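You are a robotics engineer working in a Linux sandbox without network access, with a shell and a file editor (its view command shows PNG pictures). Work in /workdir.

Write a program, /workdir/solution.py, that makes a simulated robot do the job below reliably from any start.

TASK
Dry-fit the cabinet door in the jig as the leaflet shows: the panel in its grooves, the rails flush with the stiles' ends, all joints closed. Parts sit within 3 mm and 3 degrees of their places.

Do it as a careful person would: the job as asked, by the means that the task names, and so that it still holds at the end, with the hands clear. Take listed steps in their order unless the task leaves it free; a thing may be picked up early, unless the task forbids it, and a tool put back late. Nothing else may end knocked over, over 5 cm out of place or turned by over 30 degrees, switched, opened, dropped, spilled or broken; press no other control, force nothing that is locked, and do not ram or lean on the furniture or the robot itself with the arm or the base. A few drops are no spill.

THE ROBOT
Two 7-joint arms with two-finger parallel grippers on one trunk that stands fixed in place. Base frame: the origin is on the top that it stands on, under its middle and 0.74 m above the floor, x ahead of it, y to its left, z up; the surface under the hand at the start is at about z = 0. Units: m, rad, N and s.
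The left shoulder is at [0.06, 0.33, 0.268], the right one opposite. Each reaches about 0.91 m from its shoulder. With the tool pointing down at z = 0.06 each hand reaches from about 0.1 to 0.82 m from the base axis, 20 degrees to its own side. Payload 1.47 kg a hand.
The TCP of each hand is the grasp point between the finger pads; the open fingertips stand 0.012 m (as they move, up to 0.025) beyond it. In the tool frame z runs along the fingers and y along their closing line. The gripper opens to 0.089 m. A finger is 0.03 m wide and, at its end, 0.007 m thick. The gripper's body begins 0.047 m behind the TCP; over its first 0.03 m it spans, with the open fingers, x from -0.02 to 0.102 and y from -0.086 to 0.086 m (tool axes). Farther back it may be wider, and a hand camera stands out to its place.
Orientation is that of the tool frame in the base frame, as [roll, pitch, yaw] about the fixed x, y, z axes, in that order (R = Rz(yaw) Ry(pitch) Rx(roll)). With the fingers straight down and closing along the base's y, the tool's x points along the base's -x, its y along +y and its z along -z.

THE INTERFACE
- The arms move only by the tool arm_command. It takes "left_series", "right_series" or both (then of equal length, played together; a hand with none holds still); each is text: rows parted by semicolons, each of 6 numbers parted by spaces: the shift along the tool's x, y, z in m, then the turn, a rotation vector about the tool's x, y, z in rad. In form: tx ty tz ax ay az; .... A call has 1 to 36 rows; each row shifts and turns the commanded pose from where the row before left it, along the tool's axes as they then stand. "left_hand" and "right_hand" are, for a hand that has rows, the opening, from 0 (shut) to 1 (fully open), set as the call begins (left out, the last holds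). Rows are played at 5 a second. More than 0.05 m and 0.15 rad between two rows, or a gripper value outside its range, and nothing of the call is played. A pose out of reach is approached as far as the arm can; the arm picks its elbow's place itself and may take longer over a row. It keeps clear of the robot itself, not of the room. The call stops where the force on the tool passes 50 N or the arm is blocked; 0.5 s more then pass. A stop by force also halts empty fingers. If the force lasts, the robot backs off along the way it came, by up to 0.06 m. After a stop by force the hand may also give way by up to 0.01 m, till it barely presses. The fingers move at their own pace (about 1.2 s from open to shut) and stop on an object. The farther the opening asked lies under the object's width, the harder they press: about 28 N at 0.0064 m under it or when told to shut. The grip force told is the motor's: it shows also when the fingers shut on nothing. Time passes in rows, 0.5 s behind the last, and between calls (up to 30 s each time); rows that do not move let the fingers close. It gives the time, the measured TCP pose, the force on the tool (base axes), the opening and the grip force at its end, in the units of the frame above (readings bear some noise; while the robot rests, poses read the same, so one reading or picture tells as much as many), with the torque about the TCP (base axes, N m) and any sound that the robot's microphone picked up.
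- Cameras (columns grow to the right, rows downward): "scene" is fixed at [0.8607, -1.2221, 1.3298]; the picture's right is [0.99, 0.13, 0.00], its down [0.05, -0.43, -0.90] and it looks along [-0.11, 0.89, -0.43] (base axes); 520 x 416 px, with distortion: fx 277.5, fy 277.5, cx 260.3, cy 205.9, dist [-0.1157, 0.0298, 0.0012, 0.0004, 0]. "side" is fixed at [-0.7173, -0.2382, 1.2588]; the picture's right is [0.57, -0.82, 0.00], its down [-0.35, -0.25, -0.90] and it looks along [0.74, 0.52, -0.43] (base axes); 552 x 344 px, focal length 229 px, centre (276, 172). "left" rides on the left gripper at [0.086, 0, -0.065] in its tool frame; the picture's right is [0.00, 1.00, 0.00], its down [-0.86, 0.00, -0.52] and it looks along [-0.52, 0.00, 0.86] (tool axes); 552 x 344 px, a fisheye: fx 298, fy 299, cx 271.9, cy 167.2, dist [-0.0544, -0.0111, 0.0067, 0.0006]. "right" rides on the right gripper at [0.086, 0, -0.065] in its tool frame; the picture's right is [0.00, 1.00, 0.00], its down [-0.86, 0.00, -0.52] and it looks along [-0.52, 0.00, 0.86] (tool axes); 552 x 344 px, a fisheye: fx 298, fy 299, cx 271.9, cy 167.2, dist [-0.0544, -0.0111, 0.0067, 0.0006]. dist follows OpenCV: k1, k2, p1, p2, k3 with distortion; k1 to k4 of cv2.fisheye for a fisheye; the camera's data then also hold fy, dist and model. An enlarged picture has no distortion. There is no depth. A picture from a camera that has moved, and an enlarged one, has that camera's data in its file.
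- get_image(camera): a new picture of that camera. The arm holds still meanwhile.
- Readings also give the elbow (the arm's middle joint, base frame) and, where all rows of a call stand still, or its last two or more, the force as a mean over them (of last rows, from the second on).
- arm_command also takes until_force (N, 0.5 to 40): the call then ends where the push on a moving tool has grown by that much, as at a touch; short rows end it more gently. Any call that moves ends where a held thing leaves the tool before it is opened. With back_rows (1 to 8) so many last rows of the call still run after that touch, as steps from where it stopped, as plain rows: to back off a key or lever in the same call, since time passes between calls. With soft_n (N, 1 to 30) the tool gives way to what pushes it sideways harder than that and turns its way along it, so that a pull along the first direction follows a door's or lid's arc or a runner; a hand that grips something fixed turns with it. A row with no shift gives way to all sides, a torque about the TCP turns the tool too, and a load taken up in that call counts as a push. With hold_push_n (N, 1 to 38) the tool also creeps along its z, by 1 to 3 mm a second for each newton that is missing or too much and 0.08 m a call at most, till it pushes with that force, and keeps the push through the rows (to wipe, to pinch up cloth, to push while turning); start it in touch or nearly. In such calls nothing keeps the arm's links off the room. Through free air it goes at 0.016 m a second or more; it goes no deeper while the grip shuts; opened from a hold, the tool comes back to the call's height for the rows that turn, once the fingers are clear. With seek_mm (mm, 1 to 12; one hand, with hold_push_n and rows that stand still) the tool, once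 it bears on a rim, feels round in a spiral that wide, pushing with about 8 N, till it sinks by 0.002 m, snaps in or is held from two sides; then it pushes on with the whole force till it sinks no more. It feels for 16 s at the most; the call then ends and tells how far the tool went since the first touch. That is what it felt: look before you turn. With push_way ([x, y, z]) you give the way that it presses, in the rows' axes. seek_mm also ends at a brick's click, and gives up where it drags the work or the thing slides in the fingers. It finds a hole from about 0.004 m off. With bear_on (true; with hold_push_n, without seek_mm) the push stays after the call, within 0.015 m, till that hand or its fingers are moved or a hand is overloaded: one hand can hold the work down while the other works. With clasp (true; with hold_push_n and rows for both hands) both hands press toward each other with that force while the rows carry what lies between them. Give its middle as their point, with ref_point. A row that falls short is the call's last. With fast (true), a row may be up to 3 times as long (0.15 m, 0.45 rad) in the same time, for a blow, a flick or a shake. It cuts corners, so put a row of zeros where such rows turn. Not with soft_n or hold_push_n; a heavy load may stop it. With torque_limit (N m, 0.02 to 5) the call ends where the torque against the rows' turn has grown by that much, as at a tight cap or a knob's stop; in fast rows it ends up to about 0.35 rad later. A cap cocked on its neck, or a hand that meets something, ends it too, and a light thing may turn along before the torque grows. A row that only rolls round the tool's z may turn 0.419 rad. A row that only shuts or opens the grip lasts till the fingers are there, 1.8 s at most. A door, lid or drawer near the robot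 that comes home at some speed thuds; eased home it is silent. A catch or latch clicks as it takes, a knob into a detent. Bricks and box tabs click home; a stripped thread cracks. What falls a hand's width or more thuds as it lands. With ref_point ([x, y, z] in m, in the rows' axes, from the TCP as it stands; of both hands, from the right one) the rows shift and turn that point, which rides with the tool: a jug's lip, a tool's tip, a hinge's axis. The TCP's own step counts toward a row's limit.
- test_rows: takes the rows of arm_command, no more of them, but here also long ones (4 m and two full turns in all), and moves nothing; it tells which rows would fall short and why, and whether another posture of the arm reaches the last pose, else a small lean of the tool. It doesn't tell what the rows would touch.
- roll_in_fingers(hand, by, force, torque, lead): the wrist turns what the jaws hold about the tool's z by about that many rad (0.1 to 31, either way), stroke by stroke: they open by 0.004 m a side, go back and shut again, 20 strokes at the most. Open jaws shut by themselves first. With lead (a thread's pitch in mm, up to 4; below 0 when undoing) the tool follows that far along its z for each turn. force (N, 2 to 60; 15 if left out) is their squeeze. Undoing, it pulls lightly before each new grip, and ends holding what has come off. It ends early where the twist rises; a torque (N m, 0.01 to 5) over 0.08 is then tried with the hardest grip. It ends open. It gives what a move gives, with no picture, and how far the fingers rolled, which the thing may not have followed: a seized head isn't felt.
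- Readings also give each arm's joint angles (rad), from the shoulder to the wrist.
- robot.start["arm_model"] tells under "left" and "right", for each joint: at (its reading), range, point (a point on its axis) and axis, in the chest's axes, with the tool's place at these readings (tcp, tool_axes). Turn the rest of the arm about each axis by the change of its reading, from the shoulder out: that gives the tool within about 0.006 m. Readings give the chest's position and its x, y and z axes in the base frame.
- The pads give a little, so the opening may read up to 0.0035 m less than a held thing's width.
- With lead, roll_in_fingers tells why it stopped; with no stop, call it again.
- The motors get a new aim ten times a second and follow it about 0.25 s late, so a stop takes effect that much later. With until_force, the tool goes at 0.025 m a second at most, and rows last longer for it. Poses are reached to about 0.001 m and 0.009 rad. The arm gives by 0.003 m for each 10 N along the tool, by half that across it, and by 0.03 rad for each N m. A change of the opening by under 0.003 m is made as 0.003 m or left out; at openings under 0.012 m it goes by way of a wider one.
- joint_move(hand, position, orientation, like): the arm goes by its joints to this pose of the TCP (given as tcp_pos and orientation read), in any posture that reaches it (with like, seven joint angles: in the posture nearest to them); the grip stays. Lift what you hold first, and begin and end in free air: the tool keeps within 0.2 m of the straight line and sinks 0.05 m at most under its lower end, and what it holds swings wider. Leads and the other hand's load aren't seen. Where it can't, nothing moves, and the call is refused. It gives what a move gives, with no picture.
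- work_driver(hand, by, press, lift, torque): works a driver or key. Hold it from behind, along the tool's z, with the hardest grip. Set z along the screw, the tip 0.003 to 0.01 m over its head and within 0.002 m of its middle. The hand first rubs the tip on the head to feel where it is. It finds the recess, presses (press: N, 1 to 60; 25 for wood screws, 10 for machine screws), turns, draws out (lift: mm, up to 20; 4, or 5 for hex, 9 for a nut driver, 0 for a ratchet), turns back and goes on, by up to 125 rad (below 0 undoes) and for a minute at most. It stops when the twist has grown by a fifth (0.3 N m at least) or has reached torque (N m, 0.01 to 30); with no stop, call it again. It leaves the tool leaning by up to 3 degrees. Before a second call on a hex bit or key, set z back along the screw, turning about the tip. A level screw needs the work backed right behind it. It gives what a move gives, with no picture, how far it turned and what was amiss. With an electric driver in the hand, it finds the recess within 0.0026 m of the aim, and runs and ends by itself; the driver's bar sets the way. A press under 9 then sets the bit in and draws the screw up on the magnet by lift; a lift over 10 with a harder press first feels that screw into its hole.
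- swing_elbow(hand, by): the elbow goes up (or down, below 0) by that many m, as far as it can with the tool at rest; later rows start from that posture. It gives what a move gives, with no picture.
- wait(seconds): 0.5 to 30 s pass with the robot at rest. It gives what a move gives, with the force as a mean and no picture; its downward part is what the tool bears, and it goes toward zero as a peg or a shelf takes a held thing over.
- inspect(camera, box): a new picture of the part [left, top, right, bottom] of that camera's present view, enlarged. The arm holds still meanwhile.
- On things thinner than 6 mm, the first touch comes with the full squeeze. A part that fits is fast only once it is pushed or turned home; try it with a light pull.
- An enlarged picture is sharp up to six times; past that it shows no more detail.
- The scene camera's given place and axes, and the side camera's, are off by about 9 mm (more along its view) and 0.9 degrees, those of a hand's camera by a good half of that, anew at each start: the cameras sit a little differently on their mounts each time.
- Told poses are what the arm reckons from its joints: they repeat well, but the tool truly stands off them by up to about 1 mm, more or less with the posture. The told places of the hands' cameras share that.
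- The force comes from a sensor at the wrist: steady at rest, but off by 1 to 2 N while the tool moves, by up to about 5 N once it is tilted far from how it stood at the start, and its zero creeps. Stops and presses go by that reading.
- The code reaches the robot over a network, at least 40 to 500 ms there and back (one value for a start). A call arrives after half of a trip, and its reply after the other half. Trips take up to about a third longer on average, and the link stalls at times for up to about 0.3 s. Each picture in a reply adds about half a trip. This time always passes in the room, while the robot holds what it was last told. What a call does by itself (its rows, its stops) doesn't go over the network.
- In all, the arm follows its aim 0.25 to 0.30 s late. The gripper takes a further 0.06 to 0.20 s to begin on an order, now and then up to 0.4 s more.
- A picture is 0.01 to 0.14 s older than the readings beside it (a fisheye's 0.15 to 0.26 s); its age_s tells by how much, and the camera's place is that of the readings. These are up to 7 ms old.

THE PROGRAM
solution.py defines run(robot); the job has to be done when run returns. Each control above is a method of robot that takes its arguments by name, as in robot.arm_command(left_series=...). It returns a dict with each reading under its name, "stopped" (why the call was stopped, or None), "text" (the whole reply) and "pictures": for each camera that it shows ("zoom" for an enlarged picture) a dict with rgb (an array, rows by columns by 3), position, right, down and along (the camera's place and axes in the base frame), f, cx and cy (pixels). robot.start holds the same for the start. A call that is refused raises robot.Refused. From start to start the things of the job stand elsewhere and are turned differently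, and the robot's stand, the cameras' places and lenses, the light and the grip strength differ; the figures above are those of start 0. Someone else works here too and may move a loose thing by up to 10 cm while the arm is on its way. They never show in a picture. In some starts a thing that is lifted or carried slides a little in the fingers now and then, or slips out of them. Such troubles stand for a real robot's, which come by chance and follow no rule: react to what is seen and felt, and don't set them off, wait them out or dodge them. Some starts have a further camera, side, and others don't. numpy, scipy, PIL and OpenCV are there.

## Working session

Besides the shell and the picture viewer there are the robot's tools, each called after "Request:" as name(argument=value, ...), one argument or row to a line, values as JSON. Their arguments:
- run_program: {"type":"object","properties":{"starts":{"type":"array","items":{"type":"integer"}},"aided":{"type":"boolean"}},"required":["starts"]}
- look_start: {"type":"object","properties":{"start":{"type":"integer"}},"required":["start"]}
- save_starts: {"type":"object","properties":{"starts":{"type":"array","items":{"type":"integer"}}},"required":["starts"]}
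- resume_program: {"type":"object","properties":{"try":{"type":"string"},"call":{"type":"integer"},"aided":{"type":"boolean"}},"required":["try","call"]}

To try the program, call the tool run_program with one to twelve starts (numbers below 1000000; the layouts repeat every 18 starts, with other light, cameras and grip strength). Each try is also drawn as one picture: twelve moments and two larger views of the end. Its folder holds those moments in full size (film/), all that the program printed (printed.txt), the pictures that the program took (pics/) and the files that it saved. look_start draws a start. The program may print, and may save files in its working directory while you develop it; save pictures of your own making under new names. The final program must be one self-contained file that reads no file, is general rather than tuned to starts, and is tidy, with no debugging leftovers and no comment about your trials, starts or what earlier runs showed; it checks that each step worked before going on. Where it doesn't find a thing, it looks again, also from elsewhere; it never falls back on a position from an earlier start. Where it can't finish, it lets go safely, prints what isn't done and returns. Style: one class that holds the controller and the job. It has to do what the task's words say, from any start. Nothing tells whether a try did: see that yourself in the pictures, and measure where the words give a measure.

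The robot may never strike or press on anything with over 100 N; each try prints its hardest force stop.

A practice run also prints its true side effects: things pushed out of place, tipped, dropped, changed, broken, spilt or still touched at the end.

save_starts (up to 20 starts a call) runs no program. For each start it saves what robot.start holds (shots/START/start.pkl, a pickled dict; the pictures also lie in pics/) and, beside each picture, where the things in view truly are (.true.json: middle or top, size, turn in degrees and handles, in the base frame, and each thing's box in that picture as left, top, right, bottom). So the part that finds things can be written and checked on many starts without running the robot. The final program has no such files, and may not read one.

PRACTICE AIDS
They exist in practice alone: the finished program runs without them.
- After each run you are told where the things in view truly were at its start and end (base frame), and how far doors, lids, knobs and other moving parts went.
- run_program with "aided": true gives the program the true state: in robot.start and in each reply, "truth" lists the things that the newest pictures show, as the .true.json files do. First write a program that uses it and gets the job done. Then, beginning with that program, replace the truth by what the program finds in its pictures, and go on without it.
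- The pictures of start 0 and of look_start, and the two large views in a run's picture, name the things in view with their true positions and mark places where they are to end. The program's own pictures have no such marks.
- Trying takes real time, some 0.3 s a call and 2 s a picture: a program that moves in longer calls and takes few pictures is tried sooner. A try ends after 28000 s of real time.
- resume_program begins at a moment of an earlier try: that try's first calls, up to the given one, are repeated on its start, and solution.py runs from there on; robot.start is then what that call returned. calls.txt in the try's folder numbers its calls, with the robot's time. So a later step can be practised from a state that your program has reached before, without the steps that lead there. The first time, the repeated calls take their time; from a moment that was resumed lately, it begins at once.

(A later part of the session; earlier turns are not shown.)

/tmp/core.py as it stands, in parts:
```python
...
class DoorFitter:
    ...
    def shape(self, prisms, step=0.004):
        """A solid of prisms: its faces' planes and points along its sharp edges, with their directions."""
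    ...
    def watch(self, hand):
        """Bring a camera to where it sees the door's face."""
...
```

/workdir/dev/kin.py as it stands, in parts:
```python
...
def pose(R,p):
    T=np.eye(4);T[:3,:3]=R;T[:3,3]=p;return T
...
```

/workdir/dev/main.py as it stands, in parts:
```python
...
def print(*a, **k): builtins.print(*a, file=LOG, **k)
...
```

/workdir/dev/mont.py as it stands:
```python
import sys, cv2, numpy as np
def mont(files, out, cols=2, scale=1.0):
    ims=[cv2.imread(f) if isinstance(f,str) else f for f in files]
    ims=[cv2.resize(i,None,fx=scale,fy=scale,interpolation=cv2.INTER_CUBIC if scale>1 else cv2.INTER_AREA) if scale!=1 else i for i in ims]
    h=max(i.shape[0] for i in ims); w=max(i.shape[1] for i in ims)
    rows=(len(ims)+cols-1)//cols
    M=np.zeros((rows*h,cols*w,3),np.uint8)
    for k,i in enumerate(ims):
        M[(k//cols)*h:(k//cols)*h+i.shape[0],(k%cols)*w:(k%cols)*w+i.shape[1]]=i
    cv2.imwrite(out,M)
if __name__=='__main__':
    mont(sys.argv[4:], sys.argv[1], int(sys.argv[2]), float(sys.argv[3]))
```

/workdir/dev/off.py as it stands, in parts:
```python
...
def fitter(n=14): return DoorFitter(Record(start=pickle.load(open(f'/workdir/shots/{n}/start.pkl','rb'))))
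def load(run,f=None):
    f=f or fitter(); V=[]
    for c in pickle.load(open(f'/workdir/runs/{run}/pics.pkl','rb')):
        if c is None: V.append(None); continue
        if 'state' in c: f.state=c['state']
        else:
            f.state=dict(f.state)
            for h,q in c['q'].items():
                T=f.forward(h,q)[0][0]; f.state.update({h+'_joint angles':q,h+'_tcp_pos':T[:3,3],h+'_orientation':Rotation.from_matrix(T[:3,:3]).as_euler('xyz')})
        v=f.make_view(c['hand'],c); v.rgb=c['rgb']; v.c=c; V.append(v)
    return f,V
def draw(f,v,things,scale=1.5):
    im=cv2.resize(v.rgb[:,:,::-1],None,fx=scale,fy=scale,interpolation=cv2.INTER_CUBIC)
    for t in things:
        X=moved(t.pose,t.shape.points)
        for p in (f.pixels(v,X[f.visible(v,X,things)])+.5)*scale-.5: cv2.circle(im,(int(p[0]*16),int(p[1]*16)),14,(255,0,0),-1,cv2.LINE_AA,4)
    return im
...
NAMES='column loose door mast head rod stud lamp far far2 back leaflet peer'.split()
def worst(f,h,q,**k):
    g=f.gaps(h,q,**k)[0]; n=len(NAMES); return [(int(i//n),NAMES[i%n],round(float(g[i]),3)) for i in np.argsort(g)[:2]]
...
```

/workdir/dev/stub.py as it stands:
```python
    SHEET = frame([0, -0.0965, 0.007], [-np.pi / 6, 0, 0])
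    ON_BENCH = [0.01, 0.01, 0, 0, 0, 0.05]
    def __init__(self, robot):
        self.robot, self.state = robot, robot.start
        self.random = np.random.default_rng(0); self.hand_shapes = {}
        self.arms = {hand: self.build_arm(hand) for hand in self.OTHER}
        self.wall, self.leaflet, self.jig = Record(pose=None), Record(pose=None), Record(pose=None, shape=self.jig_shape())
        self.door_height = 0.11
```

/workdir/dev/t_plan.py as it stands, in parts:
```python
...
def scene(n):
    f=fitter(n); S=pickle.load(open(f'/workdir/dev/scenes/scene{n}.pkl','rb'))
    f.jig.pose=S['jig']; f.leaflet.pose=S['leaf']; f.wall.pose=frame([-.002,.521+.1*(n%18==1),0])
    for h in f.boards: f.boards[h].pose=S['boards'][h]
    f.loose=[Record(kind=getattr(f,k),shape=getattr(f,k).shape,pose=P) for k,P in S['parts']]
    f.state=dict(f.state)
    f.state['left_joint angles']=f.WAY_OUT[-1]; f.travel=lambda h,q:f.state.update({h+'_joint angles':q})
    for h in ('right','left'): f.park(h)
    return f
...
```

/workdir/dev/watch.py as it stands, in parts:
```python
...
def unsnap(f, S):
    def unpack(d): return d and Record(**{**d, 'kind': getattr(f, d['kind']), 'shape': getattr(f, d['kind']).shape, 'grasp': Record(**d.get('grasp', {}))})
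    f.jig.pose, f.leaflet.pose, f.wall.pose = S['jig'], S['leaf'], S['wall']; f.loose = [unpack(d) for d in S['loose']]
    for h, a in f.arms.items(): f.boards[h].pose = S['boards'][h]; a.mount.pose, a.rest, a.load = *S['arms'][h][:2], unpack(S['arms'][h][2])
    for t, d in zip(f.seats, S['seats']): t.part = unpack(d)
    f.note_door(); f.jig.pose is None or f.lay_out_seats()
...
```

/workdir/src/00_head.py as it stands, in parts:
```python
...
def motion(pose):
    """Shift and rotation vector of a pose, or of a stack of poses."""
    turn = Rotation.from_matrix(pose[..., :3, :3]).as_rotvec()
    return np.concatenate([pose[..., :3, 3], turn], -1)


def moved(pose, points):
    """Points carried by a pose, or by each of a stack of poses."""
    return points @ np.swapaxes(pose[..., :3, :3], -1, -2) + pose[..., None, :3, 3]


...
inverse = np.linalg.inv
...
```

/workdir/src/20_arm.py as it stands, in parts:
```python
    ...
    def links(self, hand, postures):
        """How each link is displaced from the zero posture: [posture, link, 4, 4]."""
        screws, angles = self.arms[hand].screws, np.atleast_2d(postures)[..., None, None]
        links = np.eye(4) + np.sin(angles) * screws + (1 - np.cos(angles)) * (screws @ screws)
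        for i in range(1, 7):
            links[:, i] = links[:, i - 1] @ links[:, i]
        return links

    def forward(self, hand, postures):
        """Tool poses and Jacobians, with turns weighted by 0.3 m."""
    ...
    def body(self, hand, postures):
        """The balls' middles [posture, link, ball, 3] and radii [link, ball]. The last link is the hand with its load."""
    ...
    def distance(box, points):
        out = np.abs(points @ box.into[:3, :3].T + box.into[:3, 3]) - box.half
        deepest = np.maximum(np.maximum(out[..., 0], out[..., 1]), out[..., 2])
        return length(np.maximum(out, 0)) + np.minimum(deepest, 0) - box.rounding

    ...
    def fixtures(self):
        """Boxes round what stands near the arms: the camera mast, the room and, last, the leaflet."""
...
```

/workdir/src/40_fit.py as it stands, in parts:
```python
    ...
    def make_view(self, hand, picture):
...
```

View /tmp/m.png

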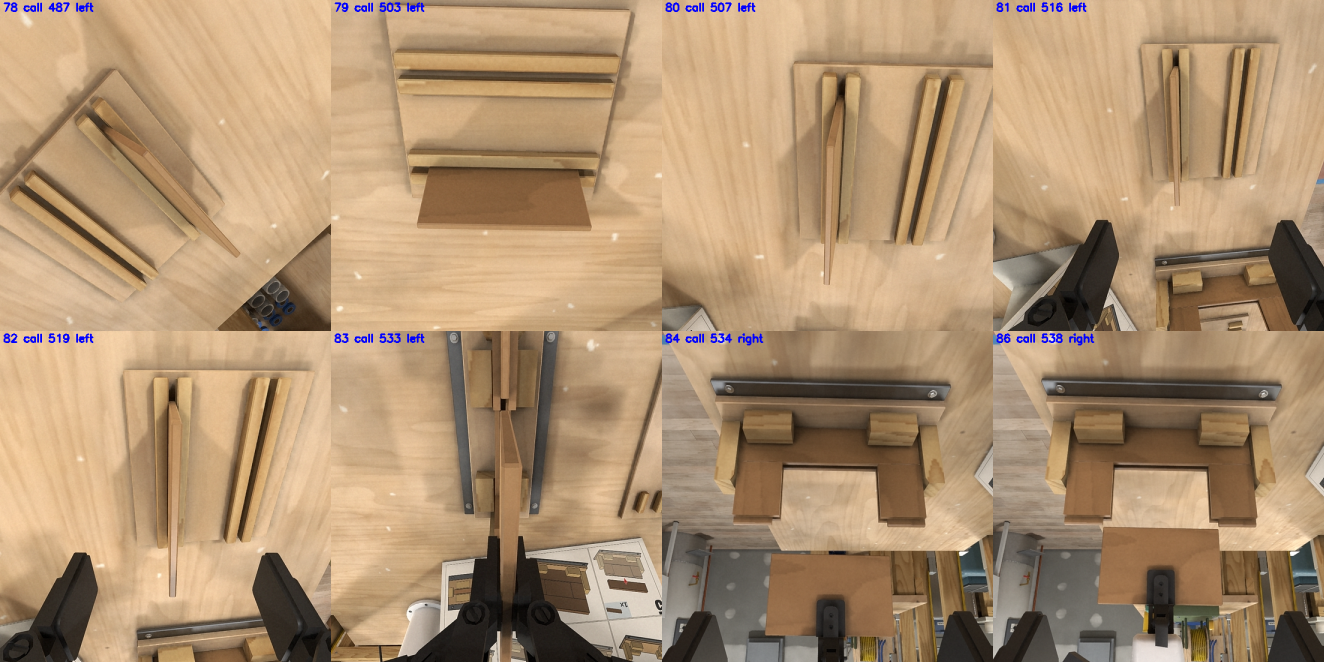

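```bash
cd /workdir && ls runs/024_start1/film && dev/py - <<'E'
import cv2,glob
fs=sorted(glob.glob('runs/024_start1/film/*'))
ims=[]
for f in fs[8:11]:
    im=cv2.imread(f); print(f,im.shape); h,w=im.shape[:2]
    ims.append(cv2.resize(im[int(h*.35):int(h*.85),int(w*.2):int(w*.65)],None,fx=2,fy=2,interpolation=cv2.INTER_CUBIC))
cv2.imwrite('/tmp/m.png',cv2.hconcat(ims))
E
```

```text
00_0s.png
01_48s.png
02_104s.png
03_157s.png
04_255s.png
05_402s.png
06_623s.png
07_815s.png
08_1011s.png
09_1186s.png
10_1462s.png
11_1709s.png
runs/024_start1/film/08_1011s.png (400, 640, 3)
runs/024_start1/film/09_1186s.png (400, 640, 3)
runs/024_start1/film/10_1462s.png (400, 640, 3)
```

View /tmp/m.png

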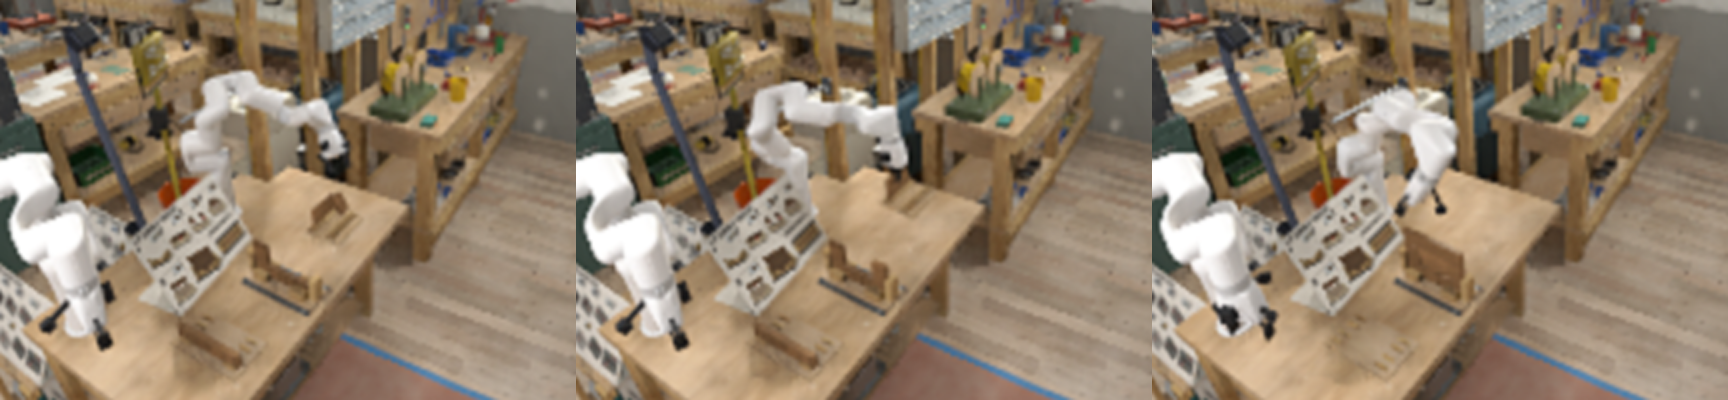

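```bash
cd /workdir; for s in 2 5 7; do echo "=== $s"; grep -n -B9 -A8 "slipped" runs/024_start$s/log.txt | cut -c1-170; done
```

```text
=== 2
46-<63><64>   gauge 0.82 [0.87, 0.72] slip [0.3 -0.3 -0.3|1 -0 1] off [0.0 0.3 -0.6|3 -2 1]
47-   lower 0 0 [-0.7 0.4 0.1|2 2 2] [-0.6, -0.7, 1.2] [0.06, -0.03, 0.03] True
48-<65><66>   check second rail 0.79 [0.6 0.3 -0.1|-1 -2 -0]
49-<67><68><69>   examine panel 0.69 [0.5 0.0 0.8|12 -4 6]
50-466 panel r w6 o[32, 32] t[ 29   0 -40] lean45 c13 None
51-<70>   sight right 0.74 [0.4 0.2 -0.0|-0 -0 -0]
52-<71>   sight right 0.76 [-0.0 0.7 -0.0|0 0 -0]
53-   gripped 0.006 [0.0, -0.1, 1.1] [-0.3 0.7 -0.4|-5 2 -2]
54-!! 551 arm_command stopped in row 3 (right hand): the held thing left the tool; the commanded pose is now the measured one [1.127, 0.426, -1.667, 1.806, 0.435, 1.398, 
55:551 Setback: the panel slipped out of the right hand.
56-<72><73>   check bottom stile 0.79 [-0.8 -0.2 -0.7|0 4 -0]
57-   check first rail 0.75 [-0.5 -0.0 0.1|0 0 0]
58-   check second rail 0.71 [0.4 0.1 0.4|-0 -3 -0]
59-<74><75><76><77>   find panel [0.7, 0.69, 0.67]
60-<78><79><80>   examine panel 0.72 [0.3 0.3 0.1|-12 5 4]
61-622 panel None None
62-622 Setback: no panel can be grasped.
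63-<81><82>   check bottom stile 0.78 [-0.9 -0.1 -0.7|0 2 -0]
=== 5
38-<53><54><55>   examine rail 0.83 [0.5 -1.1 -0.9|-3 1 -1]
39-374 second rail l w19 o[45] t[  0   0 -23] lean0 c3 r w19 o[45] t[ 0  0 17] lean0 c2
40-<56>   sight left 0.83 [0.1 -0.1 0.2|0 0 -0]
41-<57>   sight left 0.88 [0.1 0.0 0.1|-0 0 -0]
42-   gripped 0.0188 [0.0, -1.0, -0.2] [0.6 0.2 0.2|3 2 2]
43-<58>   sight right 0.82 [-6.1 -0.1 3.3|1 -63 -8]
44-<59>   sight right 0.87 [-0.1 0.2 -1.0|1 5 1]
45-   gripped 0.0188 [0.6, -0.1, -0.6] [-0.2 -0.5 -0.4|3 -7 -2]
46-!! 411 arm_command stopped in row 20 (right hand): the held thing left the tool; the commanded pose is now the measured one [1.143, 0.45, -1.691, 1.815, 0.454, 1.395, 
47:411 Setback: the rail slipped out of the right hand.
48-<60><61>   check bottom stile 0.69 [-1.0 -0.2 -0.9|0 3 1]
49-   check first rail 0.74 [0.2 0.0 -0.3|-0 -1 -0]
50-<62><63><64><65>   find rail [0.65, 0.65, 0.65]
51-<66><67><68>   examine rail 0.7 [-0.9 0.3 -0.5|-3 -2 24]
52-453 second rail None None
53-453 Setback: no rail can be grasped.
54-<69><70>   check bottom stile 0.74 [-1.1 -0.2 -0.8|0 5 1]
55-   check first rail 0.71 [0.2 0.0 -0.2|-0 0 0]
=== 7
45-<62><63>   gauge 0.82 [0.88, 0.73] slip [-0.2 0.1 -0.2|-0 -0 1] off [-0.3 0.1 -33.8|-1 4 -0]
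46-<64><65>   gauge 0.79 [0.87, 0.75] slip [-0.1 -0.2 0.3|0 -1 -0] off [0.4 -0.4 0.1|6 -1 -0]
47-   lower 0 0 [0.4 -0.3 0.2|-1 2 1] [-0.4, 0.1, 0.2] [-0.03, 0.04, 0.01] True
48-<66><67>   check second rail 0.82 [0.3 0.1 -0.3|-0 1 -0]
49-<68><69><70>   examine panel 0.78 [1.3 -0.1 0.8|0 7 3]
50-411 panel r w6 o[32] t[-30   0 -33] lean46 c8 l w6 o[32] t[ 0  0 29] lean0 c2
51-<71>   sight right 0.63 [0.1 -0.6 -0.4|-0 0 0]
52-<72>   sight right 0.51 [-0.0 -0.3 -0.1|-0 -0 0]
53-   gripped 0.0059 [1.5, -0.4, -0.4] [0.1 0.9 1.0|-5 -1 8]
54:433 Setback: the panel slipped out of the right hand.
55-<73><74>   check bottom stile 0.82 [0.3 -0.0 -0.3|-0 -6 0]
56-   check first rail 0.71 [0.2 0.0 0.9|0 -5 0]
57-   check second rail 0.78 [0.3 0.1 0.0|-0 3 0]
58-<75><76><77><78>   find panel [0.78, 0.78, 0.78]
59-<79><80><81>   examine panel 0.78 [0.4 0.9 -0.6|14 -1 7]
60-498 panel None None
61-498 Setback: no panel can be grasped.
62-<82><83>   check bottom stile 0.78 [0.1 0.2 -0.7|-0 -5 0]
```

```bash
cd /workdir && for s in 0 3 4; do echo "=== $s"; grep -n -B5 -A5 "slipped" runs/024_start$s/log.txt | cut -c1-170; done
```

```text
=== 0
24-<36><37><38>   examine rail 0.88 [0.2 0.1 1.2|-3 -0 2]
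25-286 first rail l w19 o[45, 45] t[  3   0 -16] lean15 c4 None
26-<39>   sight left 0.78 [0.1 -0.0 0.0|-0 -0 0]
27-<40>   sight left 0.82 [0.1 -0.2 -0.2|-0 0 0]
28-   gripped 0.0188 [0.4, -0.6, -0.3] [-0.6 -0.4 -0.4|-6 -1 -5]
29:298 Setback: the rail slipped out of the left hand.
30-<41><42>   check bottom stile 0.83 [0.0 -0.1 -0.3|0 1 0]
31-<43><44><45><46>   find panel [0.83, 0.83, 0.77]
32-   find rail [0.8, 0.8, 0.7]
33-<47><48><49>   examine rail 0.85 [0.1 -0.1 -0.3|2 2 1]
34-370 first rail l w19 o[45, 45] t[  3   0 -16] lean16 c5 None
--
77-<98><99><100>   examine stile 0.89 [-0.2 -0.4 0.1|3 -1 0]
78-674 top stile r w19 o[45, 45] t[  0   0 -10] lean0 c2 None
79-<101>   sight right 0.79 [-0.2 -0.3 0.0|-0 -0 0]
80-<102>   sight right 0.82 [-0.2 -0.7 -0.3|-0 -0 -0]
81-   gripped 0.0188 [-0.5, -0.6, 0.1] [-0.8 0.2 1.4|4 -8 2]
82:684 Setback: the stile slipped out of the right hand.
83-<103><104>   check bottom stile 0.75 [0.1 0.0 1.6|-0 -0 0]
84-   check first rail 0.76 [0.5 -0.0 0.1|0 -1 0]
85-   check second rail 0.68 [-0.4 0.1 0.3|-0 -3 -0]
86-   check panel 0.75 [0.4 -0.0 -0.6|0 1 -0]
87-<105><106><107><108>   find stile [0.8, 0.46, 0.33]
=== 3
83-<116><117><118>   examine stile 0.88 [0.4 -0.5 -0.3|-14 4 -1]
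84-916 top stile r w19 o[45, 45] t[  0   0 -10] lean0 c2 None
85-<119>   sight right 0.8 [-0.2 0.3 -0.1|0 -0 -0]
86-<120>   sight right 0.8 [-0.2 -0.2 -0.1|-0 -0 -0]
87-   gripped 0.0188 [-0.6, -0.1, 0.1] [0.1 -0.1 1.1|2 -8 0]
88:927 Setback: the stile slipped out of the right hand.
89-<121><122>   check bottom stile 0.58 [0.2 0.1 -0.6|-0 1 -0]
90-   check first rail 0.66 [0.7 -0.0 1.2|-0 -1 0]
91-   check second rail 0.75 [0.5 0.0 0.4|-0 0 -0]
92-   check panel 0.59 [1.0 -0.1 -0.3|0 -1 0]
93-<123><124><125><126>   find stile [0.79, 0.79, 0.79]
=== 4
15-<25><26><27>   examine stile 0.85 [0.8 0.2 -0.1|6 0 1]
16-235 bottom stile l w19 o[45, 45] t[ 0  0 10] lean0 c2 None
17-<28>   sight left 0.77 [0.1 -0.4 -0.1|0 -0 1]
18-<29>   sight left 0.77 [-0.0 0.0 -0.7|-0 -0 1]
19-   gripped 0.0188 [0.0, -0.3, -1.0] [0.0 -0.3 0.7|-1 0 0]
20:261 Setback: the stile slipped out of the left hand.
21-<30><31><32><33>   find stile [0.82, 0.82, 0.74]
22-   find stile [0.74, 0.74, 0.74]
23-<34><35><36>   examine stile 0.62 [-0.3 -0.0 0.1|2 1 1]
24-304 bottom stile None None
25-<37><38><39>   examine stile 0.9 [1.1 -0.2 0.4|5 2 -2]
```

```bash
cd /workdir && cat >> dev/off.py <<'E'
exec(open('/workdir/dev/watch.py').read())
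def replay(run,k):
    P=pickle.load(open(f'/workdir/runs/{run}/pics.pkl','rb')); f=fitter(); f.state=P[k]['state']; unsnap(f,P[k]['snap']); return f,P
def view(f,c):
    s=f.state; f.state=c['state']; v=f.make_view(c['hand'],c); v.rgb=c['rgb']; v.c=c; f.state=s; return v
E
dev/py - <<'E'
from off import *
for run,k,qs in (('024_start0',80,[[-0.035,1.011,-0.005,0.911,1.295,2.215,-2.019],[0.077,0.881,-0.045,1.133,1.293,2.155,-2.1]]),('024_start1',56,[[0.873,-0.063,-1.674,2.346,0.757,0.731,0.197]]),('024_start2',130,[[-1.401,0.733,2.363,2.44,-0.426,1.939,-1.878],[-1.452,0.717,2.398,2.459,-0.414,1.93,-1.902],[-1.377,0.691,2.347,2.396,-0.419,1.911,-1.899],[-1.321,0.667,2.213,2.264,-0.375,1.878,-2.011]])):
    f,P=replay(run,k)
    print(run,motion(f.wall.pose),motion(f.leaflet.pose))
    for q in qs:
        print(worst(f,'left',np.array(q)), f.forward('left',np.array(q))[0][0][:3,2:].T.ravel())
    if run=='024_start1': print(P[56]['state']['left_joint angles'],P[66]['state']['left_joint angles'],P[67]['state']['left_joint angles'])
    if run=='024_start0':
        for c in P:
            for t in c['truth'] or []:
                if 'leaflet' in t['name']: print(c['call'],t['centre'],end=';')
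        print([(c['call'],c['stack'][-3:]) for c in P if 520<c['call']<560])
E
grep -n -A3 -B3 "!! 535" runs/024_start0/log.txt | cut -c1-150
```

```text
024_start0 [-0.0034  0.5188 -0.     -0.     -0.      0.0015] [ 0.1975  0.0388 -0.      0.     -0.      1.4019]
[(0, 'leaflet', 0.041), (2, 'head', 0.06)] [-0.6094 -0.7929 -0.0011  0.5881  0.1158  0.301 ]
[(2, 'rod', 0.06), (2, 'head', 0.06)] [-0.6344 -0.773   0.0017  0.5551  0.0663  0.2988]
3 [0.197, 0.043, 0.133];6 [0.197, 0.043, 0.133];9 [0.197, 0.043, 0.133];12 [0.197, 0.043, 0.133];15 [0.197, 0.043, 0.133];18 [0.197, 0.043, 0.133];21 [0.197, 0.043, 0.133];25 [0.197, 0.043, 0.133];28 [0.197, 0.043, 0.133];44 [0.185, -0.038, 0.133];47 [0.185, -0.038, 0.133];167 [0.198, 0.042, 0.133];176 [0.198, 0.042, 0.133];179 [0.198, 0.042, 0.133];183 [0.198, 0.042, 0.133];234 [0.198, 0.042, 0.133];240 [0.198, 0.042, 0.133];260 [0.198, 0.042, 0.133];261 [0.198, 0.042, 0.133];264 [0.198, 0.042, 0.133];265 [0.198, 0.042, 0.133];274 [0.198, 0.042, 0.133];275 [0.198, 0.042, 0.133];388 [0.198, 0.042, 0.133];389 [0.198, 0.042, 0.133];392 [0.198, 0.042, 0.133];393 [0.198, 0.042, 0.133];396 [0.198, 0.042, 0.133];397 [0.198, 0.042, 0.133];400 [0.198, 0.042, 0.133];401 [0.198, 0.042, 0.133];409 [0.198, 0.042, 0.133];410 [0.198, 0.042, 0.133];416 [0.198, 0.042, 0.133];419 [0.198, 0.042, 0.133];441 [0.198, 0.042, 0.133];469 [0.198, 0.042, 0.133];497 [0.198, 0.042, 0.133];500 [0.198, 0.042, 0.133];521 [0.198, 0.042, 0.133];524 [0.198, 0.042, 0.133];537 [0.199, 0.044, 0.136];540 [0.197, 0.044, 0.133];555 [0.197, 0.044, 0.133];556 [0.197, 0.044, 0.133];559 [0.197, 0.044, 0.133];560 [0.197, 0.044, 0.133];563 [0.197, 0.044, 0.133];564 [0.197, 0.044, 0.133];567 [0.197, 0.044, 0.133];568 [0.197, 0.044, 0.133];576 [0.197, 0.044, 0.133];577 [0.197, 0.044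, 0.133];583 [0.197, 0.044, 0.133];633 [0.197, 0.044, 0.133];634 [0.197, 0.044, 0.133];637 [0.197, 0.044, 0.133];638 [0.197, 0.044, 0.133];647 [0.197, 0.044, 0.133];648 [0.197, 0.044, 0.133];674 [0.197, 0.044, 0.133];732 [0.197, 0.044, 0.133];746 [0.197, 0.044, 0.133];772 [0.197, 0.044, 0.133];773 [0.197, 0.044, 0.133];776 [0.197, 0.044, 0.133];777 [0.197, 0.044, 0.133];785 [0.197, 0.044, 0.133];786 [0.197, 0.044, 0.133];839 [0.197, 0.044, 0.133];843 [0.197, 0.044, 0.133];847 [0.197, 0.044, 0.133];850 [0.197, 0.044, 0.133];854 [0.197, 0.044, 0.133];861 [0.197, 0.044, 0.133];864 [0.197, 0.044, 0.133];868 [0.197, 0.044, 0.133];872 [0.197, 0.044, 0.133];876 [0.197, 0.044, 0.133];879 [0.197, 0.044, 0.133];912 [0.197, 0.044, 0.133];930 [0.197, 0.044, 0.133];962 [0.197, 0.044, 0.133];1011 [0.197, 0.044, 0.133];1032 [0.197, 0.044, 0.133];[(521, ['fetch', 'take', 'sight']), (524, ['fetch', 'take', 'sight']), (537, ['fetch', 'take', 'sight']), (540, ['fetch', 'take', 'sight']), (555, ['line_up', 'gauge', 'door_views']), (556, ['line_up', 'gauge', 'door_views']), (559, ['line_up', 'gauge', 'door_views'])]
024_start1 [-0.0008  0.6214  0.     -0.     -0.     -0.0019] [ 0.1909  0.0462  0.     -0.     -0.      1.7067]
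[(6, 'loose', 0.002), (1, 'rod', 0.003)] [ 0.4974 -0.2222 -0.8385  0.4405  0.6061  0.1582]
[0.986, 0.215, -1.841, 2.251, 0.963, 1.002, 0.157] [0.88, 0.344, -1.775, 2.239, 1.063, 1.094, 0.105] [0.443, 0.328, -1.349, 2.335, 1.187, 0.981, -0.134]
024_start2 [-0.0062  0.5301  0.     -0.      0.      0.0065] [ 0.1839 -0.0081  0.      0.     -0.      1.6394]
[(6, 'leaflet', 0.034), (6, 'column', 0.037)] [-0.2576  0.5357 -0.8042  0.2234  0.2438  0.2438]
[(6, 'leaflet', 0.03), (6, 'column', 0.032)] [-0.2606  0.5428 -0.7984  0.2197  0.2482  0.2418]
[(6, 'leaflet', 0.041), (6, 'column', 0.053)] [-0.2496  0.5162 -0.8193  0.2324  0.2284  0.2476]
[(2, 'rod', 0.06), (2, 'head', 0.06)] [-0.3451  0.3907 -0.8534  0.2608  0.2063  0.2601]
53-<73>   sight right 0.72 [-0.4 0.2 -0.3|-0 -0 0]
54-<74>   sight right 0.8 [-0.3 0.5 -0.6|-0 -0 0]
55-   gripped 0.0568 [-0.7, -0.8, 1.0] [0.2 0.5 0.3|-2 -1 -0]
56:!! 535 arm_command the left upper arm leant on something, up to 19 N [-0.035, 1.011, -0.005, 0.911, 1.295, 2.215, -2.019]
57-!! 536 wait the left upper arm leant on something, up to 18 N [-0.035, 1.011, -0.003, 0.911, 1.295, 2.215, -2.019]
58-<75>   sight left 0.73 [1.2 -0.1 -1.2|38 -3 -11]
59-!! 538 arm_command the left upper arm leant on something, up to 18 N [0.077, 0.881, -0.045, 1.133, 1.293, 2.155, -2.1]
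```

```bash
cd /workdir && dev/py - <<'E'
from off import *
f,P=replay('024_start2',130)
foot=f.arms['left'].foot
for q in [[-1.401,0.733,2.363,2.44,-0.426,1.939,-1.878],[-1.452,0.717,2.398,2.459,-0.414,1.93,-1.902],[-1.377,0.691,2.347,2.396,-0.419,1.911,-1.899],[-1.321,0.667,2.213,2.264,-0.375,1.878,-2.011]]:
    q=np.array(q); L=f.links('left',q)[0]
    rod=moved(f.wall.pose,np.array([[0,y,.46] for y in (-.374,-.32,-.27,-.2)]))
    for k in (1,2): print(k,np.round(1000*(moved(inverse(L[k]),rod)-foot)).tolist())
    M,R=f.body('left',q)
    print([ (NAMES[3+i],np.round((f.distance(b,M)-R)[0].min(1)[:4],3)) for i,b in enumerate(f.fixtures()) if i in (0,1,2,8)])
    print('elbow',moved(L[2],f.arms['left'].elbow))
    edge=moved(f.leaflet.pose@f.SHEET,np.array([[x,0,.299] for x in (.21,.15)]))
    print('leaf',np.round(1000*(moved(inverse(L[1]),edge)-foot)).tolist())
print(open('runs/024_start2/calls.txt').read().split('\n')[1015:1040])
E
ls runs/024_start2/film; grep -h "leant" runs/0{17,18,19,20,21,22,23}*/printed.txt | cut -c1-170 | sort | uniq | head -40
```

```text
1 [[-264.0, 33.0, 289.0], [-224.0, 43.0, 324.0], [-188.0, 52.0, 357.0], [-137.0, 64.0, 403.0]]
2 [[164.0, -209.0, 289.0], [129.0, -188.0, 324.0], [97.0, -169.0, 357.0], [52.0, -142.0, 403.0]]
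[('mast', array([0.287, 0.403, 0.399, 0.378])), ('head', array([0.494, 0.46 , 0.413, 0.408])), ('rod', array([0.075, 0.042, 0.14 , 0.186])), ('leaflet', array([0.063, 0.229, 0.271, 0.242]))]
elbow [[0.1248 0.4896 0.5107]]
leaf [[-88.0, -78.0, 186.0], [-132.0, -92.0, 147.0]]
1 [[-262.0, 43.0, 294.0], [-222.0, 49.0, 330.0], [-184.0, 56.0, 362.0], [-132.0, 64.0, 408.0]]
2 [[164.0, -209.0, 294.0], [130.0, -186.0, 329.0], [98.0, -166.0, 362.0], [53.0, -137.0, 408.0]]
[('mast', array([0.291, 0.4  , 0.394, 0.373])), ('head', array([0.491, 0.453, 0.407, 0.402])), ('rod', array([0.072, 0.034, 0.13 , 0.179])), ('leaflet', array([0.067, 0.23 , 0.269, 0.239]))]
elbow [[0.1147 0.4881 0.5142]]
leaf [[-93.0, -72.0, 185.0], [-137.0, -83.0, 146.0]]
1 [[-263.0, 29.0, 299.0], [-223.0, 40.0, 333.0], [-185.0, 50.0, 364.0], [-132.0, 64.0, 408.0]]
2 [[164.0, -208.0, 299.0], [127.0, -187.0, 333.0], [94.0, -167.0, 364.0], [47.0, -139.0, 408.0]]
[('mast', array([0.285, 0.398, 0.395, 0.377])), ('head', array([0.489, 0.449, 0.405, 0.401])), ('rod', array([0.073, 0.043, 0.143, 0.191])), ('leaflet', array([0.061, 0.226, 0.273, 0.249]))]
elbow [[0.1273 0.4782 0.5172]]
leaf [[-90.0, -81.0, 191.0], [-135.0, -97.0, 154.0]]
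1 [[-264.0, 19.0, 305.0], [-223.0, 33.0, 337.0], [-185.0, 45.0, 367.0], [-131.0, 63.0, 409.0]]
2 [[143.0, -222.0, 305.0], [107.0, -198.0, 337.0], [74.0, -175.0, 367.0], [28.0, -143.0, 409.0]]
[('mast', array([0.281, 0.396, 0.419, 0.409])), ('head', array([0.487, 0.446, 0.424, 0.422])), ('rod', array([0.074, 0.05 , 0.151, 0.223])), ('leaflet', array([0.057, 0.223, 0.29 , 0.277]))]
elbow [[0.1395 0.4713 0.5176]]
leaf [[-88.0, -88.0, 196.0], [-133.0, -106.0, 160.0]]
['1016 2408.0 s swing_elbow', '1017 2411.8 s arm_command', '1018 2413.0 s swing_elbow', '1019 2415.1 s arm_command', '1020 2416.2 s swing_elbow', '1021 2418.5 s arm_command', '1022 2421.3 s arm_command', '1023 2423.3 s arm_command', '1024 2424.5 s swing_elbow', '1025 2425.9 s arm_command', '1026 2427.1 s swing_elbow', '1027 2428.8 s arm_command', '1028 2431.2 s arm_command', '1029 2433.0 s arm_command', '1030 2434.1 s swing_elbow', '1031 2436.4 s arm_command', '1032 2438.6 s arm_command', '1033 2441.0 s arm_command', '1034 2442.2 s swing_elbow', '1035 2444.4 s arm_command', '1036 2446.8 s arm_command', '1037 2447.8 s arm_command', '1038 2455.3 s arm_command', '1039 2456.4 s swing_elbow', '1040 2459.1 s arm_command']
00_0s.png
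01_55s.png
02_138s.png
03_229s.png
04_365s.png
05_563s.png
06_858s.png
07_1065s.png
08_1318s.png
09_1633s.png
10_2120s.png
11_2493s.png
!! 100 arm_command the left forearm leant on something, up to 9 N [-0.623, -1.196, -0.108, 1.508, -0.283, 1.616, 1.45] [0.41, -0.421, -0.595, 2.107, -0.236, 1.391, -2.04]
!! 101 swing_elbow the left forearm leant on something, up to 5 N [-0.623, -1.196, -0.106, 1.51, -0.283, 1.614, 1.45] [0.41, -0.421, -0.595, 2.107, -0.236, 1.391, -2.04]
!! 102 arm_command the left forearm leant on something, up to 5 N [-0.623, -1.204, -0.099, 1.518, -0.293, 1.6, 1.433] [0.41, -0.421, -0.595, 2.107, -0.236, 1.391, -2.04]
!! 103 arm_command the left forearm leant on something, up to 6 N [-0.627, -1.197, -0.093, 1.511, -0.307, 1.604, 1.415] [0.41, -0.422, -0.595, 2.107, -0.236, 1.391, -2.04
!! 52 arm_command the left upper arm leant on something, up to 47 N [-1.457, -0.223, 0.25, 1.63, 0.431, 1.356, 1.309]
!! 53 arm_command the left upper arm leant on something, up to 59 N [-1.463, -0.222, 0.241, 1.63, 0.384, 1.351, 1.328]
!! 54 arm_command the left upper arm leant on something, up to 42 N [-1.463, -0.222, 0.241, 1.628, 0.384, 1.351, 1.328]
!! 55 arm_command the left upper arm leant on something, up to 43 N [-1.485, -0.239, 0.211, 1.604, 0.367, 1.234, 1.372]
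!! 56 arm_command the left upper arm leant on something, up to 40 N [-1.485, -0.25, 0.208, 1.604, 0.363, 1.211, 1.375]
!! 57 wait the left upper arm leant on something, up to 41 N [-1.485, -0.248, 0.208, 1.606, 0.363, 1.21, 1.374]
!! 59 arm_command the left upper arm leant on something, up to 57 N [-1.485, -0.248, 0.206, 1.606, 0.356, 1.222, 1.37]
!! 60 arm_command the right upper arm leant on something, up to 4 N [-0.105, 0.752, -0.003, 0.654, 0.892, 2.395, -0.644]
!! 60 wait the left upper arm leant on something, up to 42 N [-1.485, -0.248, 0.206, 1.606, 0.354, 1.22, 1.37]
!! 62 arm_command the left upper arm leant on something, up to 53 N [-1.487, -0.251, 0.208, 1.611, 0.34, 1.216, 1.374]
!! 63 wait the left upper arm leant on something, up to 41 N [-1.487, -0.25, 0.206, 1.613, 0.34, 1.215, 1.372]
!! 65 arm_command the left upper arm leant on something, up to 53 N [-1.489, -0.255, 0.211, 1.613, 0.328, 1.21, 1.388]
!! 66 wait the left upper arm leant on something, up to 43 N [-1.489, -0.255, 0.209, 1.613, 0.328, 1.21, 1.386]
!! 68 arm_command the left upper arm leant on something, up to 42 N [-1.496, -0.262, 0.208, 1.628, 0.281, 1.218, 1.379]
!! 69 wait the left upper arm leant on something, up to 31 N [-1.496, -0.262, 0.208, 1.63, 0.279, 1.218, 1.379]
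!! 71 arm_command the left upper arm leant on something, up to 29 N [-1.501, -0.253, 0.209, 1.644, 0.229, 1.239, 1.384]
!! 73 arm_command the left upper arm leant on something, up to 13 N [-1.518, -0.318, 0.216, 1.653, 0.15, 1.288, 1.461]
!! 74 wait the left upper arm leant on something, up to 15 N [-1.518, -0.318, 0.216, 1.653, 0.15, 1.288, 1.461]
!! 76 arm_command the left upper arm leant on something, up to 28 N [-1.525, -0.346, 0.227, 1.656, 0.103, 1.286, 1.482]
!! 78 arm_command the left upper arm leant on something, up to 4 N [-1.494, -1.258, 0.494, 1.717, -0.354, 1.077, -0.459]
!! 78 arm_command the left upper arm leant on something, up to 8 N [-1.316, -1.279, 0.442, 1.765, -0.178, 1.143, -0.281]
!! 86 arm_command the left forearm leant on something, up to 6 N [-0.51, -1.173, -0.047, 1.496, -0.386, 1.775, 1.393] [0.208, -0.379, -0.44, 2.115, -0.161, 1.377, -2.114]
!! 87 arm_command the left forearm leant on something, up to 7 N [-0.515, -1.178, -0.038, 1.494, -0.414, 1.763, 1.36] [0.209, -0.38, -0.44, 2.115, -0.161, 1.377, -2.114]
!! 88 arm_command the left forearm leant on something, up to 6 N [-0.508, -1.178, 0.007, 1.52, -0.483, 1.724, 1.243] [0.208, -0.38, -0.44, 2.115, -0.161, 1.377, -2.114]
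!! 98 arm_command the left forearm leant on something, up to 6 N [-0.602, -1.176, -0.115, 1.517, -0.215, 1.658, 1.517] [0.41, -0.421, -0.595, 2.107, -0.236, 1.391, -2.04]
!! 99 swing_elbow the left forearm leant on something, up to 6 N [-0.602, -1.176, -0.115, 1.517, -0.215, 1.658, 1.517] [0.41, -0.421, -0.595, 2.107, -0.236, 1.391, -2.04]
[-0.038  0.623 -0.346] -0.6 ['the right upper arm leant on something, up to 10 N']
[-0.065  0.627 -0.349] -2.5 ['the right upper arm leant on something, up to 8 N']
[-0.087  0.618 -0.354] -3.7 ['the right upper arm leant on something, up to 7 N']
[-0.105  0.621 -0.36 ] -4.8 ['the right upper arm leant on something, up to 10 N']
[-0.122  0.627 -0.417] -6.0 ['the right upper arm leant on something, up to 9 N']
[-0.143  0.628 -0.424] -7.3 ['the right upper arm leant on something, up to 5 N']
[-0.175  0.641 -0.424] -9.4 ['the right upper arm leant on something, up to 11 N']
[-0.188  0.634 -0.433] -10.0 ['the right upper arm leant on something, up to 6 N']
[-0.213  0.634 -0.438] -11.3 ['the right upper arm leant on something, up to 6 N']
[-0.232  0.635 -0.442] -12.3 ['the right upper arm leant on something, up to 6 N']
```

```bash
cd /workdir && python3 -c "
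import pickle
s=pickle.load(open('shots/2/start.pkl','rb'))
print(s.keys()); print(s['text'][:1500])
for h in ('left','right'): print(h,s['arm_model'][h]['range'])
"; pip list 2>/dev/null | grep -i -E "mujoco|bullet|trimesh|numba|matplotlib"
```

```text
dict_keys(['stopped', 'text', 'time_s', 'left_tcp_pos', 'left_orientation', 'left_contact_force', 'left_torque', 'left_grip_width', 'left_finger_force', 'left_joint angles', 'left_elbow', 'right_tcp_pos', 'right_orientation', 'right_contact_force', 'right_torque', 'right_grip_width', 'right_finger_force', 'right_joint angles', 'right_elbow', 'chest position', 'chest axes', 'head pan, tilt', 'pictures', 'arm_model'])
time_s: 0.0
left_tcp_pos: [0.0987, 0.8447, 0.3063]
left_orientation: [-3.14, 0.0, -3.14]
left_contact_force: [0.0, -0.1, 0.1]
left_torque: [0.02, 0.0, 0.0]
left_grip_width: 0.0888
left_finger_force: 0.0
left_joint angles: [0.552, -0.981, -1.319, 1.585, -0.963, 1.772, 2.279]
left_elbow: [-0.1139, 0.4969, 0.4421]
right_tcp_pos: [0.3877, 0.0554, 0.329]
right_orientation: [-3.142, 0.0, 3.141]
right_contact_force: [0.0, 0.0, 0.0]
right_torque: [0.01, 0.0, 0.0]
right_grip_width: 0.0888
right_finger_force: 0.1
right_joint angles: [0.789, 0.093, 0.082, 1.641, -0.007, 1.408, -2.269]
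right_elbow: [0.1132, -0.271, 0.5549]
chest position: [-0.0001, 0.0001, 0.268]
chest axes: [[1.0, -0.0002, 0.0], [0.0002, 1.0, 0.0], [0.0, 0.0, 1.0]]
head pan, tilt: [0.051, 0.908]
left [[-3.05433, 3.05433], [-2.02458, 2.05949], [-3.05433, 3.05433], [-0.05236, 3.15905], [-3.05433, 3.05433], [-1.65806, 3.10669], [-3.05433, 3.05433]]
right [[-3.05433, 3.05433], [-2.02458, 2.05949], [-3.05433, 3.05433], [-0.05236, 3.15905], [-3.05433, 3.05433], [-1.65806, 3.10669], [-3.05433, 3.05433]]
```

```bash
cd /workdir && dev/py - <<'E'
from off import *
f,P=replay('024_start2',130)
foot=f.arms['left'].foot
for q in [[-1.401,0.733,2.363,2.44,-0.426,1.939,-1.878],[-1.452,0.717,2.398,2.459,-0.414,1.93,-1.902],[-1.421,0.731,2.374,2.461,-0.421,1.941,-1.88],[-1.377,0.691,2.347,2.396,-0.419,1.911,-1.899],[-1.405,0.726,2.361,2.431,-0.421,1.934,-1.89],[-1.321,0.667,2.213,2.264,-0.375,1.878,-2.011],[-1.349,0.672,2.255,2.285,-0.382,1.883,-1.993]]:
    q=np.array(q); L=f.links('left',q)[0]
    M,R=f.body('left',q)
    print([ (NAMES[3+i],np.round((f.distance(b,M)-R)[0].min(1)[:4],3)) for i,b in enumerate(f.fixtures()) if i in (2,3)], np.round(1000*moved(inverse(f.wall.pose),M[0,1,:4])).tolist())
print([(k,c['call'],c['stack'][-3:]) for k,c in enumerate(P) if c['call']>980])
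v=[view(f,P[k]) for k in (6,7)]
mont([draw(f,x,[f.wall],1.3) for x in v],'/tmp/m.png',2,1)
E
```

```text
[('rod', array([0.075, 0.042, 0.14 , 0.186])), ('stud', array([0.084, 0.028, 0.104, 0.242]))] [[85.0, -87.0, 396.0], [92.0, -49.0, 439.0], [100.0, -49.0, 527.0], [163.0, -27.0, 491.0]]
[('rod', array([0.072, 0.034, 0.13 , 0.179])), ('stud', array([0.084, 0.024, 0.094, 0.238]))] [[79.0, -88.0, 398.0], [84.0, -51.0, 441.0], [90.0, -52.0, 529.0], [153.0, -27.0, 496.0]]
[('rod', array([0.074, 0.039, 0.136, 0.182])), ('stud', array([0.083, 0.026, 0.1  , 0.24 ]))] [[83.0, -87.0, 396.0], [89.0, -49.0, 439.0], [96.0, -49.0, 527.0], [159.0, -26.0, 492.0]]
[('rod', array([0.073, 0.043, 0.143, 0.191])), ('stud', array([0.088, 0.035, 0.108, 0.253]))] [[87.0, -93.0, 401.0], [94.0, -57.0, 445.0], [102.0, -61.0, 533.0], [165.0, -38.0, 498.0]]
[('rod', array([0.075, 0.041, 0.139, 0.187])), ('stud', array([0.084, 0.028, 0.103, 0.243]))] [[85.0, -88.0, 397.0], [91.0, -50.0, 440.0], [99.0, -51.0, 528.0], [162.0, -28.0, 493.0]]
[('rod', array([0.074, 0.05 , 0.151, 0.223])), ('stud', array([0.092, 0.044, 0.116, 0.269]))] [[92.0, -98.0, 403.0], [101.0, -63.0, 449.0], [116.0, -70.0, 535.0], [175.0, -42.0, 497.0]]
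[('rod', array([0.073, 0.047, 0.147, 0.216])), ('stud', array([0.09 , 0.041, 0.112, 0.263]))] [[89.0, -96.0, 403.0], [97.0, -61.0, 448.0], [111.0, -68.0, 535.0], [170.0, -40.0, 498.0]]
[(131, 984, ['find_missing_parts', 'survey', 'views_of']), (132, 988, ['find_missing_parts', 'survey', 'views_of']), (133, 992, ['find_missing_parts', 'survey', 'views_of']), (134, 996, ['find_missing_parts', 'survey', 'views_of']), (135, 999, ['find_missing_parts', 'survey', 'views_of'])]
```

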